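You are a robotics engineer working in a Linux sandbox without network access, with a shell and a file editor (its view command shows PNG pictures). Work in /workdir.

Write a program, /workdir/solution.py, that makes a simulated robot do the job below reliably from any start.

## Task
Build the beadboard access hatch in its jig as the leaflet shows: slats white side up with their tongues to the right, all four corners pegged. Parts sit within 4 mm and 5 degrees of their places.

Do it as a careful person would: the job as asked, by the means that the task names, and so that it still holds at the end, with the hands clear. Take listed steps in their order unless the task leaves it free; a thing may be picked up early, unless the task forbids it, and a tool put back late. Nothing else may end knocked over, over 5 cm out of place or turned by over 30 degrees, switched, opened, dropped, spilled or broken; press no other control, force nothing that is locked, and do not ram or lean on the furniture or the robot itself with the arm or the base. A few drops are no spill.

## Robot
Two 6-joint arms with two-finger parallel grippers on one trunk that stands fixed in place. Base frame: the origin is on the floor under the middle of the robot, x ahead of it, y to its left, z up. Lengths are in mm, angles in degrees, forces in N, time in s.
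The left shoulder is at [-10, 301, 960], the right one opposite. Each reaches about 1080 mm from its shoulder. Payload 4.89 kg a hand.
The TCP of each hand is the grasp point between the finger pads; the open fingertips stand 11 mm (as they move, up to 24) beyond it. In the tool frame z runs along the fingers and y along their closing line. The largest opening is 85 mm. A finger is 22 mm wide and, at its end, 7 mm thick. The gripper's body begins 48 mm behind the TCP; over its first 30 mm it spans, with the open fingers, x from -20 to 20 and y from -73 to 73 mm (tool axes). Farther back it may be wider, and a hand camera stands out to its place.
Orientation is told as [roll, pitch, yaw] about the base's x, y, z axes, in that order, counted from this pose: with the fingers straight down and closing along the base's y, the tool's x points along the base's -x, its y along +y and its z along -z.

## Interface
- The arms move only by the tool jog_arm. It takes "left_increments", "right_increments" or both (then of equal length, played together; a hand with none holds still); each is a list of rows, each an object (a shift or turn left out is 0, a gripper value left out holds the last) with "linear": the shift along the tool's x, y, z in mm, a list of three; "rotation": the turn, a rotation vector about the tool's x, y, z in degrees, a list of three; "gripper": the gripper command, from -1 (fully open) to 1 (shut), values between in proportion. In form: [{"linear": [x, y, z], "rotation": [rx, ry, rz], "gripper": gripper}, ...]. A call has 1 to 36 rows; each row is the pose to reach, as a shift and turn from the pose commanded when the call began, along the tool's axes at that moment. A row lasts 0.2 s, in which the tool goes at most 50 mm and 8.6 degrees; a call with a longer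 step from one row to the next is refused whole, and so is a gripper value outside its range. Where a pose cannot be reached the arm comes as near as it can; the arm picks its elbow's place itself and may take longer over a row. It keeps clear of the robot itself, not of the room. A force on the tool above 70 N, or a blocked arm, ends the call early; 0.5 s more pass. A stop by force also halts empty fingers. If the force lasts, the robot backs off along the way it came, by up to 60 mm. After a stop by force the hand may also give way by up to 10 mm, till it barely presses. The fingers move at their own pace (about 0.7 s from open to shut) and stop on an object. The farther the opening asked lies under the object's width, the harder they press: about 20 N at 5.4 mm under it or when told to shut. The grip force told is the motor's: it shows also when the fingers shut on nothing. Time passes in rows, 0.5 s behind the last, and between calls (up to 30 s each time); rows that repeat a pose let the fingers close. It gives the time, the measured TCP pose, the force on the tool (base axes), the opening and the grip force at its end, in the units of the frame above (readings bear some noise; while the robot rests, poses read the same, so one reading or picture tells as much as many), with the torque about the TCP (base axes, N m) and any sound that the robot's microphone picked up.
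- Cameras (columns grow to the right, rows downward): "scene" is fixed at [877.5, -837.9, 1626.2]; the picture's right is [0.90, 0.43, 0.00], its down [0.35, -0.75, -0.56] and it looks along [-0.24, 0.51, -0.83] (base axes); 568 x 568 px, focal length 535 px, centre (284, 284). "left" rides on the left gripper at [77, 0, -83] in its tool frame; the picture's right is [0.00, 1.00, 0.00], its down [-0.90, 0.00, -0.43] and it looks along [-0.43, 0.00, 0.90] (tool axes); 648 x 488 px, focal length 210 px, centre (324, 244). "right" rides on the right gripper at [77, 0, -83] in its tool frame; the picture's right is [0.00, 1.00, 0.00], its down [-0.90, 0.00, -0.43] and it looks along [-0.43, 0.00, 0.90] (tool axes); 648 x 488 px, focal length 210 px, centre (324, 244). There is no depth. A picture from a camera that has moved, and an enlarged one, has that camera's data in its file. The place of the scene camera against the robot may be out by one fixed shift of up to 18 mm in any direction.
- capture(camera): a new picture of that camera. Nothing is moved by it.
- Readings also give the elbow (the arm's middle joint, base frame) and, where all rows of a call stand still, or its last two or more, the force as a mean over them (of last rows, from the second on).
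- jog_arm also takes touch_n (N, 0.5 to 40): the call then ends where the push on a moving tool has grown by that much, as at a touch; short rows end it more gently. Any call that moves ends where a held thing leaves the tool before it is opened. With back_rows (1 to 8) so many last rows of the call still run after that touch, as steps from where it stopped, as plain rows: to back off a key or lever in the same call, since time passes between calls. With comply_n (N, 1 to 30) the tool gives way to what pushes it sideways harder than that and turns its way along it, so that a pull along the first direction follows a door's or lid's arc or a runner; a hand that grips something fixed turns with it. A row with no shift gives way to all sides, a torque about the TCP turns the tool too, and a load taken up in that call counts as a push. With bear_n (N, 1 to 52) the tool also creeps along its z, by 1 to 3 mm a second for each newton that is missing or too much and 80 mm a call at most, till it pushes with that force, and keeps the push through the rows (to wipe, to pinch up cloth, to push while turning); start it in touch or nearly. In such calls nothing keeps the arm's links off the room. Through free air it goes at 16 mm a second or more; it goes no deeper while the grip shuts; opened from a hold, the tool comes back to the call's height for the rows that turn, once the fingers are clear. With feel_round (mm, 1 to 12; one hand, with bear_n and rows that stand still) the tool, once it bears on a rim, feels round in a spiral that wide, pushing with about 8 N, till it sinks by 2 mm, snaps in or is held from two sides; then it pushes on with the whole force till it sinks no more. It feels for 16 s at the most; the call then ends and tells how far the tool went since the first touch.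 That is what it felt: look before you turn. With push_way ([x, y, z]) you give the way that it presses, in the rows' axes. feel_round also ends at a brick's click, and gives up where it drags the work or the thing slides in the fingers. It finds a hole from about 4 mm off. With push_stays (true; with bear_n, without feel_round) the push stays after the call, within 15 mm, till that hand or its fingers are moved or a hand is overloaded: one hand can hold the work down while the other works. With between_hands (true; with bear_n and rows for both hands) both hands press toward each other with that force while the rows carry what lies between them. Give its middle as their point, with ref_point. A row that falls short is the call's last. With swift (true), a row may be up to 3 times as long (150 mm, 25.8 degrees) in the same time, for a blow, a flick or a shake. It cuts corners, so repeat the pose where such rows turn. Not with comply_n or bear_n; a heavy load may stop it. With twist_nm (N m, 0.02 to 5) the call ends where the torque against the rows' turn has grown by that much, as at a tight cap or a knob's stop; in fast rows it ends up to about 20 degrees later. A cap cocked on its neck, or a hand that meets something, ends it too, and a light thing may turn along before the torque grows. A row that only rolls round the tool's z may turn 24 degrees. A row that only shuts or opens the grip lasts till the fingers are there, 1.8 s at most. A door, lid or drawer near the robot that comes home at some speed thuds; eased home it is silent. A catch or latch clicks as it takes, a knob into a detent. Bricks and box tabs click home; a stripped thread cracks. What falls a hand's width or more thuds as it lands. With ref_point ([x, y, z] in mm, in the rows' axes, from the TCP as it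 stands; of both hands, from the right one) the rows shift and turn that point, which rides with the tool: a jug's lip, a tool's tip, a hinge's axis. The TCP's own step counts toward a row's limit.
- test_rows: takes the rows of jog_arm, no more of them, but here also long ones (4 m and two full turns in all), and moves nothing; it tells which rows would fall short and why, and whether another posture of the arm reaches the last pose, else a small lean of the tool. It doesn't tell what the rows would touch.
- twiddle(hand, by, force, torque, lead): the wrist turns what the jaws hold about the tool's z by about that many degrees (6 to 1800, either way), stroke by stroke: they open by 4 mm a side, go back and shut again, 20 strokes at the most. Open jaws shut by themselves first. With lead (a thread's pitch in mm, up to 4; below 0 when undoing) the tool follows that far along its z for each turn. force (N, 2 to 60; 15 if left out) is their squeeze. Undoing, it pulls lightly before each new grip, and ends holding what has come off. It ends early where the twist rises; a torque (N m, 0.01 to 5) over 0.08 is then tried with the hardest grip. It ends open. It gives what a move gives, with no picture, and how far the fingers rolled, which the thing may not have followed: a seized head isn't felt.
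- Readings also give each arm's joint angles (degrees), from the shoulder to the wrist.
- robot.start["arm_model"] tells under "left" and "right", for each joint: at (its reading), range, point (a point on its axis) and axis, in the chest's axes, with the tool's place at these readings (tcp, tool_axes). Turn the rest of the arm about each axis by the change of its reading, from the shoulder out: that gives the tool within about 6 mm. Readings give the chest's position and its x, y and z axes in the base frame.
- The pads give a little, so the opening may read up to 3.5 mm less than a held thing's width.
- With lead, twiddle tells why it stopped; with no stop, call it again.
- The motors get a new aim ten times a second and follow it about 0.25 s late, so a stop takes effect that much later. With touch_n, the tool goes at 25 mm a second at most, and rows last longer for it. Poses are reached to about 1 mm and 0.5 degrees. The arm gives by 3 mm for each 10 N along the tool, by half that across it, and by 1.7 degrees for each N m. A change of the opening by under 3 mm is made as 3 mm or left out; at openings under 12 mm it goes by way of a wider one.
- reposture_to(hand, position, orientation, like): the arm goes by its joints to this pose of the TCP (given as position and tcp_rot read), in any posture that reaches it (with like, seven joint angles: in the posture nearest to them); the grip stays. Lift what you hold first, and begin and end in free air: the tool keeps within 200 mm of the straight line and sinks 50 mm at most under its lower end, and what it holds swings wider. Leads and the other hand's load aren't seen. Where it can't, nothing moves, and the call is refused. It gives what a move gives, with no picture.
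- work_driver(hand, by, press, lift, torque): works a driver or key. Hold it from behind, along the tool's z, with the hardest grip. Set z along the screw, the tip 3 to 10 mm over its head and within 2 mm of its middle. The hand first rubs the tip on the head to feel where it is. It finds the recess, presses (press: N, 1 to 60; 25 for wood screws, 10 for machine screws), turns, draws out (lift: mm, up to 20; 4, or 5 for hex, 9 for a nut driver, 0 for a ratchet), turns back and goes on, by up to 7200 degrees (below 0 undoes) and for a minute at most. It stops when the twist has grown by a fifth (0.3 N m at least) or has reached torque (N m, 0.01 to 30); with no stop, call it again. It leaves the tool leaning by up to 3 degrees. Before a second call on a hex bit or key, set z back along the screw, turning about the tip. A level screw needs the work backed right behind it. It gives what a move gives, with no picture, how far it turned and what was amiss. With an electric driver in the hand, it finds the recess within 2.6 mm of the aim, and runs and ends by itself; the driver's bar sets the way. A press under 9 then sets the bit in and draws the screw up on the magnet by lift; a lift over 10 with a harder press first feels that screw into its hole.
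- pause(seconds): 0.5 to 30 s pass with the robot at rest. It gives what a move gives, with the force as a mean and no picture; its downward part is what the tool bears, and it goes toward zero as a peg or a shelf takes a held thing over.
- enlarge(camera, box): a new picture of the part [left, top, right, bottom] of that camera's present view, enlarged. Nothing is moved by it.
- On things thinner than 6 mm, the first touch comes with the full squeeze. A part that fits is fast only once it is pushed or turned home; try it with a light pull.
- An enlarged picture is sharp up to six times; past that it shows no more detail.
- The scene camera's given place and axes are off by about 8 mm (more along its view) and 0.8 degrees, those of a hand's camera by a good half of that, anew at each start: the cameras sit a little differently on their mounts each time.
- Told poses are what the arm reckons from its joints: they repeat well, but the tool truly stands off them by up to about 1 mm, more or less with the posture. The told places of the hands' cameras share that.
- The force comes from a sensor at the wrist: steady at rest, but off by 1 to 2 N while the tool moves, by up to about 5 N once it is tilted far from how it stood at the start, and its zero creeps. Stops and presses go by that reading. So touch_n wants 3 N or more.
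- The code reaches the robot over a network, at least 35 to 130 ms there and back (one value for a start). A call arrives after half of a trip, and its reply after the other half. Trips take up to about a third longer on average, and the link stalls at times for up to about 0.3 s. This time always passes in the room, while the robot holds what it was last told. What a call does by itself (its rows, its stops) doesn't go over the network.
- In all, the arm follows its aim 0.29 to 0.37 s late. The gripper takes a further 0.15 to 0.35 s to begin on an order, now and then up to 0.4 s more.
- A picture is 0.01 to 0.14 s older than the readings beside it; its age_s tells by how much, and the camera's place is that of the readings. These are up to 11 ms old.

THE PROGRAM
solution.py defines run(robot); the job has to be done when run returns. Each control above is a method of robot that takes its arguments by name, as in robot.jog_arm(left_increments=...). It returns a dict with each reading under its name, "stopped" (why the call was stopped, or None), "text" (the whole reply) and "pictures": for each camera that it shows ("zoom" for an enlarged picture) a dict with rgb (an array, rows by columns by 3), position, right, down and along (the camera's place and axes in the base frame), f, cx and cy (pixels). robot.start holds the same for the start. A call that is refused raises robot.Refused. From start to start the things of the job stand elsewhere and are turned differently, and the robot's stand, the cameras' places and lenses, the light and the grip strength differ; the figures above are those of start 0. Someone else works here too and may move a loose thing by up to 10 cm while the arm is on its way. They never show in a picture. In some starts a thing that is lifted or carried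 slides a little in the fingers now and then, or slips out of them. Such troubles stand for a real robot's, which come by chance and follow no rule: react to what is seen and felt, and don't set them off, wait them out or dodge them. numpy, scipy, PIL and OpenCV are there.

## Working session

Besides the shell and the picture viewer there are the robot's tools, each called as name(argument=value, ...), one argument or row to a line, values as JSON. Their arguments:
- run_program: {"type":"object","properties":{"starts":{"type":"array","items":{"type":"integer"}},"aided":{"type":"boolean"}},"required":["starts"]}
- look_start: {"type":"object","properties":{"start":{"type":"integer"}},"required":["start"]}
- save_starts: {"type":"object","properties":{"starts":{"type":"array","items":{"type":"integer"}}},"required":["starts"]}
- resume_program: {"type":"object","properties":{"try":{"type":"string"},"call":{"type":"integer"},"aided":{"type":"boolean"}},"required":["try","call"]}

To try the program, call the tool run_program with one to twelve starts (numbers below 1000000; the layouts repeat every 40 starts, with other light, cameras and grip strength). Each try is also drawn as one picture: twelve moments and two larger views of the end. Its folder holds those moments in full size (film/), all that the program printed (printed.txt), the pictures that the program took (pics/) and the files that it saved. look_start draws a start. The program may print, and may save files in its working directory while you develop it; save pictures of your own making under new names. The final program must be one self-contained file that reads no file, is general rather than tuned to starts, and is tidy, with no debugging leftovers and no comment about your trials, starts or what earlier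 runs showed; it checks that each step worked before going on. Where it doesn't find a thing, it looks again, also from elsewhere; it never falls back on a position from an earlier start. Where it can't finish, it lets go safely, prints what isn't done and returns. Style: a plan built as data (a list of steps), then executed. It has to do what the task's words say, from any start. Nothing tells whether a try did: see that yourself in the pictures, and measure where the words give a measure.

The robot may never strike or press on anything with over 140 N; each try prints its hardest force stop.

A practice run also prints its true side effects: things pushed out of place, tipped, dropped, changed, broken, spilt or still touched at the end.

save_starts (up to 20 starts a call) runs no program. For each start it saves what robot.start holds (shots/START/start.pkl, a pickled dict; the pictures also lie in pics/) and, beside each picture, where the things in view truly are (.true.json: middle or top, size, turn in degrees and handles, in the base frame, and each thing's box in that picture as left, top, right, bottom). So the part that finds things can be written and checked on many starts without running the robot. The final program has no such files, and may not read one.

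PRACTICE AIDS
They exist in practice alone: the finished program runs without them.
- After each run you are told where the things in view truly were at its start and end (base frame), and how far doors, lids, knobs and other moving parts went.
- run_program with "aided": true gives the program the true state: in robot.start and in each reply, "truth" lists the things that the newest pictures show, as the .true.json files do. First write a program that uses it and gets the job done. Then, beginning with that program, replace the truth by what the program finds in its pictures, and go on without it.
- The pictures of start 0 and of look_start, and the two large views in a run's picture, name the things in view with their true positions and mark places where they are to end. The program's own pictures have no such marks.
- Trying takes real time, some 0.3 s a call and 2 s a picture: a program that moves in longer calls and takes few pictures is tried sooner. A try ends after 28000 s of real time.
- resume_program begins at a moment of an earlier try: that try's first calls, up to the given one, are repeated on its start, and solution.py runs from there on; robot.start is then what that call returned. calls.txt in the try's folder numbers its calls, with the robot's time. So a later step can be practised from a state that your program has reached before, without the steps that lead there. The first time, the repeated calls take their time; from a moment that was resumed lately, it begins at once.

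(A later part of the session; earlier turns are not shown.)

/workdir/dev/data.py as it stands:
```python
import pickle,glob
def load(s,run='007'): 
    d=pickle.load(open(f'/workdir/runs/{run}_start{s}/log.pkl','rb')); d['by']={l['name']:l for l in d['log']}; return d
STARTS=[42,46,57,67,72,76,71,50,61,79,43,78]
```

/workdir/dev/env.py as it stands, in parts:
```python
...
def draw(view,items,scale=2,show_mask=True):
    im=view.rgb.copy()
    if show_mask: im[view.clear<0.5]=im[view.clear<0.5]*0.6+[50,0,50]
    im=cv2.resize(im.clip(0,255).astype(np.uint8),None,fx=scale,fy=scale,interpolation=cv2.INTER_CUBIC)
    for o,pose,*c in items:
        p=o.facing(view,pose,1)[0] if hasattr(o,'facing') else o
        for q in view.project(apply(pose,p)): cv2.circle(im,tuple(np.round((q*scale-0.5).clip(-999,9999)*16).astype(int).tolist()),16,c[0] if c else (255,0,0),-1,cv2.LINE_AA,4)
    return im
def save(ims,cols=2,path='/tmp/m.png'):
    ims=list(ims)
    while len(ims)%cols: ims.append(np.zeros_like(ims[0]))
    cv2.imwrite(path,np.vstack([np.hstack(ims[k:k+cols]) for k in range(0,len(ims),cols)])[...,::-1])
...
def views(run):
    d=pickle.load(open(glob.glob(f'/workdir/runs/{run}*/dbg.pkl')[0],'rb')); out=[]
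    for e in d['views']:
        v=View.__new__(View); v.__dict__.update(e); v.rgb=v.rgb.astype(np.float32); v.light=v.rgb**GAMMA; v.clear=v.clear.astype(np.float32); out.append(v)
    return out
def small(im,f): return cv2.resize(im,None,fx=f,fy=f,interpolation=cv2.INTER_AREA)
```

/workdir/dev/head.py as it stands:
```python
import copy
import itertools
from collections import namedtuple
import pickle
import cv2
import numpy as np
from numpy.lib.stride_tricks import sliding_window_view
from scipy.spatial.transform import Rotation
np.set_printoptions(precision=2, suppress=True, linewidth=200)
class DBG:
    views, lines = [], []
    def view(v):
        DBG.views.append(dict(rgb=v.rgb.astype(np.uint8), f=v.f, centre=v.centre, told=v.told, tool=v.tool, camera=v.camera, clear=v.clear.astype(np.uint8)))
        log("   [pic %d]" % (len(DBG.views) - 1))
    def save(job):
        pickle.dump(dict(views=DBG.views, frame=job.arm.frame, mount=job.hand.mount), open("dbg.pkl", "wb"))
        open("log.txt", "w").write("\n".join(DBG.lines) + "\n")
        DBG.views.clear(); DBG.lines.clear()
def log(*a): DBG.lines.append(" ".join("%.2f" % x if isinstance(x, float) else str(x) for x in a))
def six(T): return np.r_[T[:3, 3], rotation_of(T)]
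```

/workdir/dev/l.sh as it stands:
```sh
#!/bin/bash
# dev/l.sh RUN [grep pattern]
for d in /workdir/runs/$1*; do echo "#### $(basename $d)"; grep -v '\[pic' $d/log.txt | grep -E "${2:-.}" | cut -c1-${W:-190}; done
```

run_program(
  starts=[48],
)

```text
start 48: the program crashed; ended at 826 s after 410 calls; force stops 0; side effects: bp peg4 is still touched; picture: runs/012_start48/film.png
truly, at the start (base frame, mm): grooved stile middle [367.0, -41.0, 752.0], turned -129.0 degrees; tenoned rail middle [551.0, 60.0, 752.0], turned 136.0 degrees; grooved stile middle [476.0, -22.0, 752.0], turned 51.0 degrees; tenoned rail middle [620.0, 130.0, 752.0], turned -44.0 degrees; beadboard slat middle [877.0, -502.0, 755.0], turned 45.0 degrees; button peg middle [601.0, -293.0, 757.0], turned -143.0 degrees; beadboard slat middle [931.0, -447.0, 755.0], turned 45.0 degrees; button peg middle [651.0, -338.0, 757.0], turned 95.0 degrees; beadboard slat middle [986.0, -393.0, 755.0], turned 45.0 degrees; button peg middle [773.0, -385.0, 757.0], turned -5.0 degrees; beadboard slat middle [1040.0, -338.0, 755.0], turned 45.0 degrees; button peg middle [704.0, -327.0, 757.0], turned -78.0 degrees; leaflet middle [893.0, 81.0, 873.0], turned -45.0 degrees
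truly, at the end (base frame, mm): grooved stile middle [684.0, -90.0, 764.0], turned -45.0 degrees; tenoned rail middle [695.0, -225.0, 764.0], turned -45.0 degrees; grooved stile middle [830.0, -237.0, 764.0], turned 136.0 degrees; tenoned rail middle [818.0, -101.0, 764.0], turned 135.0 degrees; beadboard slat middle [711.0, -117.0, 764.0], turned -45.0 degrees; button peg middle [887.0, -164.0, 771.0], turned -30.0 degrees; beadboard slat middle [741.0, -147.0, 764.0], turned -45.0 degrees; button peg middle [755.0, -32.0, 770.0], turned 94.0 degrees; beadboard slat middle [771.0, -177.0, 764.0], turned -45.0 degrees; button peg middle [626.0, -161.0, 770.0], turned -10.0 degrees; beadboard slat middle [800.0, -207.0, 764.0], turned -45.0 degrees; button peg middle [756.0, -299.0, 786.0], turned -60.0 degrees; leaflet middle [893.0, 81.0, 873.0], turned -45.0 degrees; finished sample shelf middle [1209.0, -261.0, 792.0], turned 135.0 degrees
Trouble with 'peg the far right corner': the peg is not in the fingers as it should be
Trouble with 'peg the far right corner': the peg is not home
Trouble with 'peg the far right corner': the peg is not in the fingers as it should be
Trouble with 'peg the near right corner': the peg is not home
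Trouble with 'peg the near right corner': the peg is not home
Trouble with 'peg the near right corner': the fingers met something beside the peg
Traceback (most recent call last):
  File "solution.py", line 1399, in run
    if not job.attempt(title, step, details):
           ~~~~~~~~~~~^^^^^^^^^^^^^^^^^^^^^^
  File "solution.py", line 1068, in attempt
    step(self, *details)
    ~~~~^^^^^^^^^^^^^^^^
  File "solution.py", line 1363, in peg_corner
    self.fetch_peg()
    ~~~~~~~~~~~~~~^^
  File "solution.py", line 1326, in fetch_peg
    merit, tool, gap = max(options, key=lambda option: option[0])
                       ~~~^^^^^^^^^^^^^^^^^^^^^^^^^^^^^^^^^^^^^^^
ValueError: max() iterable argument is empty
```

```bash
cd /workdir && dev/l.sh 012 | grep -v -E "seen|hover|grip 4"; wc -l solution.py
```

```text
#### 012_start48
== find the jig
  calib [ 3.85 -3.17  1.99 -0.22 -2.69  1.62 -2.45  0.09 -0.35  0.11] 0.99
  plate felt -1.40 [-0.35 -0.21  1.4 ]
  calib [ 0.21 -0.3   0.05  0.22 -2.79  1.29 -1.16  0.08 -0.29 -0.09] 0.98
== lay the left stile into the jig
  in hand [-0.11  0.64 -0.07 -0.27 -0.34 -0.07] 1.00 gap 44.90
  in hand [-0.01  0.15 -0.1   0.    0.1   0.01] 1.00 gap 44.90
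  jig here [-0.31  0.63  0.11  0.   -0.   -0.07] 0.94
  lowered [-0.21  0.46  0.09] -0.23 [-0.57 -0.42  0.9 ] [ 0.05 -0.11  0.01]
  slid [-6  0  0] True [21.94  0.33  0.79] 89.98 [ 0.28 -0.71 -0.3 ] [ 0.1  -0.09  0.01]
== seat the left stile
  check [-0.42  0.33  0.  ] -0.03 1.00 0.7029414
== slide in near rail
  in hand [-0.02 -0.12 -0.21 -0.16  0.13  0.02] 0.98 gap 44.90
  in hand [-0.15  0.15  0.08 -0.19  0.04 -0.03] 0.85 gap 44.90
  jig here [-0.98 -0.29 -0.16 -0.    0.    0.03] 1.00
  lowered [ 0.03 -0.26  0.23] -0.11 [-1.06 -0.49  0.8 ] [ 0.01 -0.18 -0.01]
  slid [ 0. -6.  0.] True [156.09 -87.58   0.44] 179.98 [-0.77  1.06  0.  ] [-0.01 -0.16 -0.01]
  slid [-42   0   0] True [123.92 -87.56   0.24] 179.88 [0.21 0.07 0.9 ] [-0.02 -0.23 -0.02]
== seat near rail
  check [-0.6  -0.77  0.  ] -0.03 1.00 0.87142134
== slide in far rail
  in hand [-0.29  0.22 -0.    0.11 -0.09  0.14] 0.95 gap 44.90
  in hand [ 0.19 -0.26 -4.69 -0.03 -0.21 -0.09] 0.92 gap 44.90
  jig here [ 0.16 -0.09  0.02 -0.   -0.   -0.08] 1.00
  lowered [0.59 0.53 0.12] 0.02 [-1.06  0.08  0.6 ] [-0.   -0.18  0.03]
  slid [0. 6. 0.] True [156.59  88.41   0.52] -0.07 [-0.99 -0.84  0.4 ] [-0.   -0.18 -0.04]
  slid [-42   0   0] True [124.91  88.63   0.82] -0.08 [ 0.85  0.28 -0.5 ] [-0.04 -0.05  0.02]
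== seat far rail
  check [-0.17  0.07  0.  ] -0.09 0.79 0.5689309
== slide in slat 1
  in hand [-0.27  0.73 -0.33  0.13  0.04  0.35] 0.94 gap 47.20
  in hand [-0.11 -0.45 -0.08  0.15  0.01 -0.15] 1.00 gap 47.20
  jig here [-0.31 -0.35 -0.02 -0.    0.   -0.04] 0.91
  lowered [ 0.65  0.33 -0.23] -0.01 [-0.71  0.    1.5 ] [-0.11 -0.08  0.  ]
  level 0.00 -0.33
  slid [-160.    0.    0.] False [81.53 -0.09  6.77] 89.89 [ 6.01 -1.09  1.7 ] [0.01 0.01 0.02]
== seat slat 1
  check [22.68  0.01 -0.  ] -0.11 1.00 0.35394216
  push [90.33  0.23 32.85] [ 0.35 -0.07 -0.2 ] True
  check [-0.17  0.    0.  ] 0.01 1.00 0.40107113
== slide in slat 2
  in hand [-0.19  0.72 -0.26  0.08  0.07  0.34] 0.91 gap 47.20
  in hand [-0.05 -0.4  -0.02  0.06 -0.02 -0.11] 0.98 gap 47.20
  jig here [-0.28 -0.53 -0.03 -0.    0.   -0.04] 0.90
  lowered [ 0.13  0.42 -0.13] -0.09 [-0.5  -0.63  1.3 ] [ 0.11 -0.02  0.03]
  level -0.10 -0.57
  slid [-117.8    0.     0. ] False [121.43  -0.38   6.67] 89.91 [ 0.14  0.14 -0.1 ] [-0.01  0.01  0.  ]
== seat slat 2
  check [19.06  0.01  0.  ] -0.12 1.00 0.33253402
  push [132.62   0.03  33.45] [ 0.99  0.42 -0.2 ] True
  check [ 0.28 -0.    0.  ] -0.01 1.00 0.43834943
== slide in slat 3
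  put down [449.95 -79.57  -1.91] -0.49
  in hand [-0.18  0.19 -0.24  0.41 -0.09  0.17] 0.89 gap 47.20
  in hand [-0.2  -0.35  0.05  0.21  0.22 -0.04] 0.99 gap 47.20
  jig here [-0.34 -0.57  0.   -0.    0.   -0.01] 0.87
  lowered [ 0.65  0.27 -0.2 ] 0.09 [-0.56  0.71  0.8 ] [-0.06 -0.07  0.01]
  level 0.20 -0.22
  slid [-75.6   0.    0. ] False [163.25   0.12   6.6 ] 89.99 [-0.21 -0.07 -0.2 ] [ 0.02 -0.05 -0.01]
== seat slat 3
  check [19.1  -0.01  0.  ] 0.08 1.00 0.3073231
  push [174.62   0.27  33.65] [ 1.34  0.21 -0.1 ] True
  check [ 0.26 -0.   -0.  ] 0.00 1.00 0.4041509
== slide in slat 4
  put down [449.95 -79.57  -1.95] -0.46
  in hand [-0.17  0.72 -0.14  0.33 -0.02  0.17] 0.88 gap 47.20
  in hand [-0.09 -0.4   0.13  0.13  0.14 -0.01] 0.99 gap 47.20
  jig here [-0.22 -0.45 -0.01 -0.    0.   -0.04] 0.94
  lowered [ 0.65  0.08 -0.32] -0.17 [-0.14  0.71  1.1 ] [-0.12 -0.01  0.01]
  level 0.10 -0.23
  slid [-33.4   0.    0. ] False [205.4   -0.36   6.78] 89.93 [-0.35  0.64 -0.1 ] [-0.09 -0.06  0.  ]
== seat slat 4
  check [18.74  0.   -0.  ] -0.00 1.00 0.27645105
  push [216.83  -0.14  33.45] [ 1.2   0.63 -0.4 ] True
  check [0.27 0.   0.  ] 0.00 1.00 0.45539528
== slide in right stile
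  in hand [ 0.24  0.13 -0.27  0.07  0.23  0.01] 1.00 gap 45.20
  in hand [ 0.14 -0.23 -0.08  0.1  -0.06  0.08] 0.93 gap 45.20
  jig here [-0.12 -0.54  0.01 -0.   -0.   -0.07] 0.86
  lowered [ 0.19 -0.2  -0.24] 0.08 [-0.64  0.07  0.5 ] [ 0.03 -0.09  0.02]
  in hand [ 0.09 -0.07  0.    0.04  0.03  0.07] 1.00 gap 45.20
  lined [257.63  -0.64  -0.1 ] -89.85
  slid [-42.   0.   0.] True [226.64  -1.27  -0.1 ] -90.15 [1.34 0.06 0.3 ] [ 0.02 -0.15 -0.04]
== seat right stile
  check [-0.3  -1.06 -0.  ] -0.03 0.87 0.7894313
== peg the far left corner
  block [ 124.29 -173.91  -12.     -0.     -0.   -180.  ]
  pegs [[104.0, -202.0, 8.0], [173.0, -199.0, 8.0], [204.0, -153.0, 8.0], [296.0, -145.0, 8.0]]
  peg read [ 172.93 -199.26   14.84] axis [0.01 0.01 1.  ] overlap 0.92
  grip plan 3.85 4.48 27 [ 172.93 -199.26   33.34    0.      0.     90.  ]
  grip 14.90 20.80 [-0.56  0.42  0.51] [ 0.15  0.22 -0.11  0.    0.   -0.04]
  peg in hand [-0.31  0.09 -0.3   0.17 -0.26  0.  ] 1.00 14.90 [1.   1.   0.52]
  hole [ 0.26 -0.68 -0.  ] 1.00
  at [-0.13  0.53  4.34] [ 0. -0.  1.]
  sunk [  0.18  -0.27 -19.06] 18.81 [-0.84  0.85  0.4 ] False
  pressed -1.15 [-0.63  0.5   2.1 ] True
== peg the far right corner
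  pegs [[104.0, -202.0, 8.0], [203.0, -152.0, 8.0], [296.0, -145.0, 8.0]]
  peg read [ 202.97 -153.99   15.23] axis [ 0.01 -0.22  0.98] overlap 0.90
  grip plan 4.21 5.61 27 [ 203.2  -158.45   36.24    9.11    9.6   -86.66]
  grip 14.90 20.60 [-0.7   0.22  0.83] [-0.3   0.02 -0.07 -0.01 -0.1   0.05]
  peg in hand [-0.55 -0.07 -0.63 -0.12 -2.03 -0.  ] 0.48 14.90 [0.48 0.46 0.07]
  TROUBLE the peg is not in the fingers as it should be [217.96  90.79  83.25] 14.90
  put down [-173.18  -97.93   14.56] 0.73
  pegs [[111.0, -202.0, 8.0], [-170.0, -108.0, 8.0]]
  peg read [ 105.86 -202.21   14.65] axis [ 0.05 -0.07  1.  ] overlap 0.91
  grip plan 3.99 2.64 27 [ 105.86 -202.21   30.15    0.      0.     90.  ]
  grip 14.90 21.00 [-0.47  0.83  0.31] [ 0.16 -0.66  0.01  0.1   0.    0.06]
  peg in hand [-1.48  0.25 -4.03  0.32  1.26  0.  ] 0.81 14.90 [0.3  0.81 0.81]
  hole [ 0.18 -0.13 -0.  ] 1.00
  at [-0.13 -0.05  3.8 ] [0. 0. 1.]
  sunk [ 0.09  0.87 -8.9 ] 19.23 [-0.56  1.13  0.7 ] True
  pressed 14.65 [-0.99  0.71  2.4 ] True
  pressed 14.45 [-0.49  0.64  3.7 ] True
  pressed 11.65 [-0.42  0.85 -0.3 ] True
  TROUBLE the peg is not home [220.09  94.32  97.65] 0.00
  pegs [[296.0, -145.0, 8.0], [-155.0, -114.0, 8.0], [221.0, 118.0, 8.0]]
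  peg read [218.72  92.32  27.76] axis [-0.27  0.11  0.96] overlap 0.86
  grip plan 1.91 0.98 27 [218.72  92.32  48.84   0.     0.   157.72]
  grip 14.90 20.70 [0.01 2.74 0.31] [ 1.6   2.76 -0.    0.5   0.    0.08]
  peg in hand [ 0.67 -0.19 -2.08 -0.29 -0.18 -0.  ] 0.57 14.90 [0.47 0.57 0.06]
  hole [ 0.44 -0.47 -0.  ] 1.00
  at [ 0.51 -2.56  4.32] [-0.   -0.01  1.  ]
  sunk [ 0.99 -2.76 -3.46] 19.67 [-0.49  0.36  0.4 ] True
  peg in hand [ 0.13  0.09  0.    0.07 -0.3  -0.  ] 0.40 14.90 [0.4  0.4  0.37]
  TROUBLE the peg is not in the fingers as it should be [218.26  79.26  80.15] 14.90
  put down [-173.18  -97.93   14.54] 9.72
  put down [-178.04  111.77   13.63] 1.52
  pegs [[-180.0, 102.0, 8.0]]
  peg read [-180.49   97.83   -4.35] axis [-0.03 -0.99  0.14] overlap 0.90
  grip plan 0.73 1.81 27 [-180.86   84.53   12.73   42.86   41.68  -84.11]
  grip 14.90 21.10 [-0.72 -0.31  0.13] [ 0.06  0.19 -0.28  0.09  0.2  -0.14]
  peg in hand [ 0.42  0.31 -1.79  0.48 -0.48  0.  ] 0.88 14.90 [0.77 0.88 0.41]
  hole [ 0.24 -0.52 -0.  ] 1.00
  at [0.21 0.02 4.18] [ 0.   -0.01  1.  ]
  sunk [ -0.22   0.58 -14.57] 15.31 [-0.62  3.04  1.7 ] False
  pressed -1.15 [-0.63  0.64  1.8 ] True
== peg the near left corner
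  pegs [[296.0, -145.0, 8.0], [-159.0, -114.0, 8.0]]
  peg read [ 293.47 -146.86   14.85] axis [0.02 0.01 1.  ] overlap 0.90
  grip plan 4.35 10.19 27 [ 293.47 -146.86   30.35    0.      0.     90.  ]
  grip 14.90 20.90 [-0.76  0.84  0.23] [-0.07 -0.27 -0.3  -0.1  -0.2   0.06]
  peg in hand [-0.47  0.25 -0.44  0.46 -0.33  0.  ] 1.00 14.90 [1.   1.   0.23]
  hole [-0.63 -0.53 -0.  ] 1.00
  at [ 0.85 -0.54  4.21] [ 0. -0.  1.]
  sunk [  0.5   -0.19 -15.99] 16.09 [-0.77  0.78  0.2 ] False
  pressed -0.85 [-0.85  0.29  2.  ] True
== peg the near right corner
  pegs [[-160.0, -114.0, 8.0]]
  peg read [-175.32 -112.63   -4.5 ] axis [-0.03 -0.99  0.16] overlap 0.90
  grip plan 0.62 1.67 27 [-175.68 -125.95   12.6    42.83   41.69  -84.07]
  grip 14.90 20.80 [-1.16 -0.55  0.31] [-0.43 -0.06 -0.68  0.15 -0.2  -0.11]
  peg in hand [-0.45  0.24 -1.2   0.35  0.72 -0.  ] 0.94 14.90 [0.94 0.94 0.39]
  hole [ 1.6  -0.52 -0.  ] 1.00
  at [-0.15  0.65  3.98] [0. 0. 1.]
  sunk [-0.03  0.8  -7.85] 15.36 [-1.2   0.22  1.1 ] True
  pressed 14.85 [-0.78  0.5   1.8 ] True
  pressed 14.85 [-1.13 -0.14  4.  ] True
  pressed 15.45 [-0.57 -0.56  5.2 ] True
  TROUBLE the peg is not home [224.13 -90.47  97.95] 0.00
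  pegs [[216.0, -89.0, 8.0]]
  peg read [216.88 -92.48  42.88] axis [-0.12 -0.1   0.99] overlap 0.93
  grip plan 4.35 10.52 27 [216.88 -92.48  58.38   0.     0.    90.  ]
  grip 14.50 20.70 [-0.7   0.75  0.5 ] [-0.62 -1.87  0.53  0.4   0.1   0.06]
  peg in hand [-0.01  0.28 -0.03  0.51 -0.07  0.  ] 1.00 14.50 [1.   0.93 0.54]
  hole [ 0.31  0.23 -0.  ] 1.00
  at [1.27 0.28 3.96] [-0.01  0.    1.  ]
  sunk [ 1.41  0.14 -7.24] 14.82 [-1.41  1.    1.4 ] True
  pressed 14.95 [-0.85  0.57  1.8 ] True
  pressed 14.75 [-0.85  0.    4.1 ] True
  pressed 15.15 [-1.49 -0.49  5.3 ] True
  TROUBLE the peg is not home [223.   -90.89  98.45] 0.00
  pegs [[215.0, -88.0, 8.0]]
  pegs [[223.0, -75.0, 8.0]]
  peg read [216.89 -93.02  44.66] axis [-0.12 -0.1   0.99] overlap 0.93
  grip plan 4.26 16.60 27 [ 214.35  -95.23   65.89   10.91    4.08 -138.66]
  met 6.16 stopped in row 9 (right hand): the force on the tool changed by as much as was asked; the commanded pose now lies on the row's line, as far along as the tool got
  TROUBLE the fingers met something beside the peg [215.28 -93.33  72.05] 27.10
  pegs [[227.0, -76.0, 8.0]]
  pegs [[254.0, -87.0, 8.0]]
  peg read [217.06 -93.8   25.94] axis [ 0.02  0.2  -0.98] overlap 0.87
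1406 solution.py
```

View /workdir/runs/012_start48/film.png

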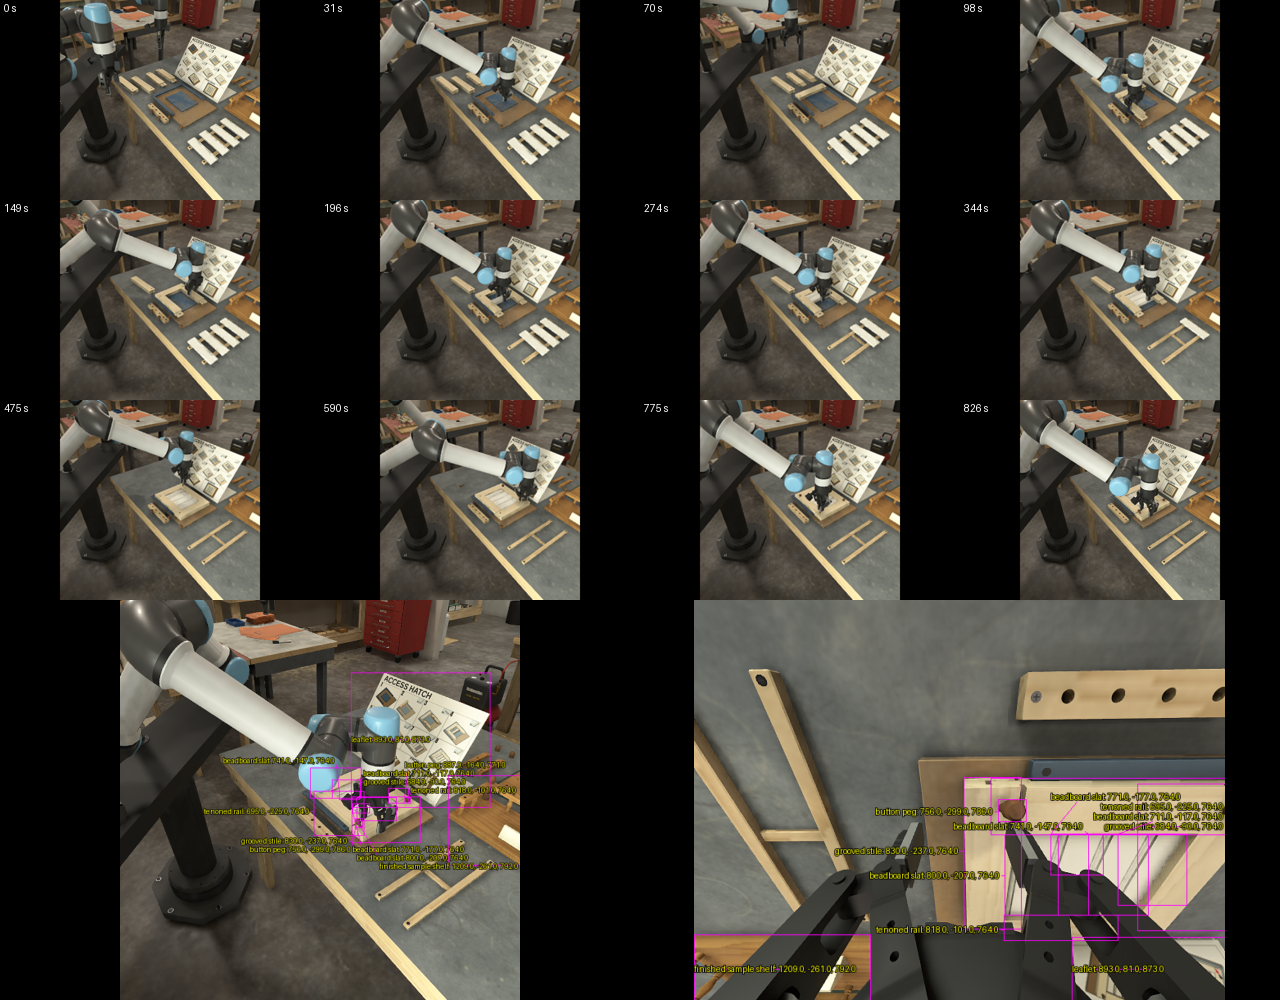

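```bash
cd /workdir && wc -l src/* && grep -n -E "pic|peg read|peg in hand|== peg" runs/012*/log.txt | sed -n '/== peg the far left/,$p' | cut -c1-90 | tr '\n' '|' | sed 's/|[0-9]*: *\[pic/ [/g' | tr '|' '\n'
```

```text
   73 src/a_geometry.py
  139 src/b_arm.py
  225 src/c_view.py
  244 src/d_things.py
   83 src/e_grips.py
  231 src/f_hand.py
  375 src/g_job.py
 1370 total
167:== peg the far left corner [ 52] [ 53] [ 54]
173:  peg read [ 172.93 -199.26   14.84] axis [0.01 0.01 1.  ] overlap 0.92 [ 55]
177:  peg in hand [-0.31  0.09 -0.3   0.17 -0.26  0.  ] 1.00 14.90 [1.   1.   0.52]
182:== peg the far right corner [ 56] [ 57] [ 58]
187:  peg read [ 202.97 -153.99   15.23] axis [ 0.01 -0.22  0.98] overlap 0.90 [ 59]
191:  peg in hand [-0.55 -0.07 -0.63 -0.12 -2.03 -0.  ] 0.48 14.90 [0.48 0.46 0.07] [ 60] [ 61] [ 62]
198:  peg read [ 105.86 -202.21   14.65] axis [ 0.05 -0.07  1.  ] overlap 0.91 [ 63]
202:  peg in hand [-1.48  0.25 -4.03  0.32  1.26  0.  ] 0.81 14.90 [0.3  0.81 0.81] [ 64] [ 65] [ 66]
214:  peg read [218.72  92.32  27.76] axis [-0.27  0.11  0.96] overlap 0.86 [ 67]
218:  peg in hand [ 0.67 -0.19 -2.08 -0.29 -0.18 -0.  ] 0.57 14.90 [0.47 0.57 0.06] [ 68]
223:  peg in hand [ 0.13  0.09  0.    0.07 -0.3  -0.  ] 0.40 14.90 [0.4  0.4  0.37] [ 69] [ 70] [ 71]
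231:  peg read [-180.49   97.83   -4.35] axis [-0.03 -0.99  0.14] overlap 0.90 [ 72]
235:  peg in hand [ 0.42  0.31 -1.79  0.48 -0.48  0.  ] 0.88 14.90 [0.77 0.88 0.41]
240:== peg the near left corner [ 73] [ 74] [ 75]
245:  peg read [ 293.47 -146.86   14.85] axis [0.02 0.01 1.  ] overlap 0.90 [ 76]
249:  peg in hand [-0.47  0.25 -0.44  0.46 -0.33  0.  ] 1.00 14.90 [1.   1.   0.23]
254:== peg the near right corner [ 77] [ 78] [ 79]
259:  peg read [-175.32 -112.63   -4.5 ] axis [-0.03 -0.99  0.16] overlap 0.90 [ 80]
263:  peg in hand [-0.45  0.24 -1.2   0.35  0.72 -0.  ] 0.94 14.90 [0.94 0.94 0.39] [ 81] [ 82] [ 83]
275:  peg read [216.88 -92.48  42.88] axis [-0.12 -0.1   0.99] overlap 0.93 [ 84]
279:  peg in hand [-0.01  0.28 -0.03  0.51 -0.07  0.  ] 1.00 14.50 [1.   0.93 0.54] [ 85] [ 86] [ 87] [ 88]
293:  peg read [216.89 -93.02  44.66] axis [-0.12 -0.1   0.99] overlap 0.93 [ 89] [ 90] [ 91] [ 92]
303:  peg read [217.06 -93.8   25.94] axis [ 0.02  0.2  -0.98] overlap 0.87
```

```bash
cd /workdir/dev && python3 -c "
from env import *
V=views('012')
save([small(draw(V[k],[],1,False),0.66) for k in (55,57,58,59,63,67,68,72,80,82,83,84)],3)"
```

```text
(no output)
```

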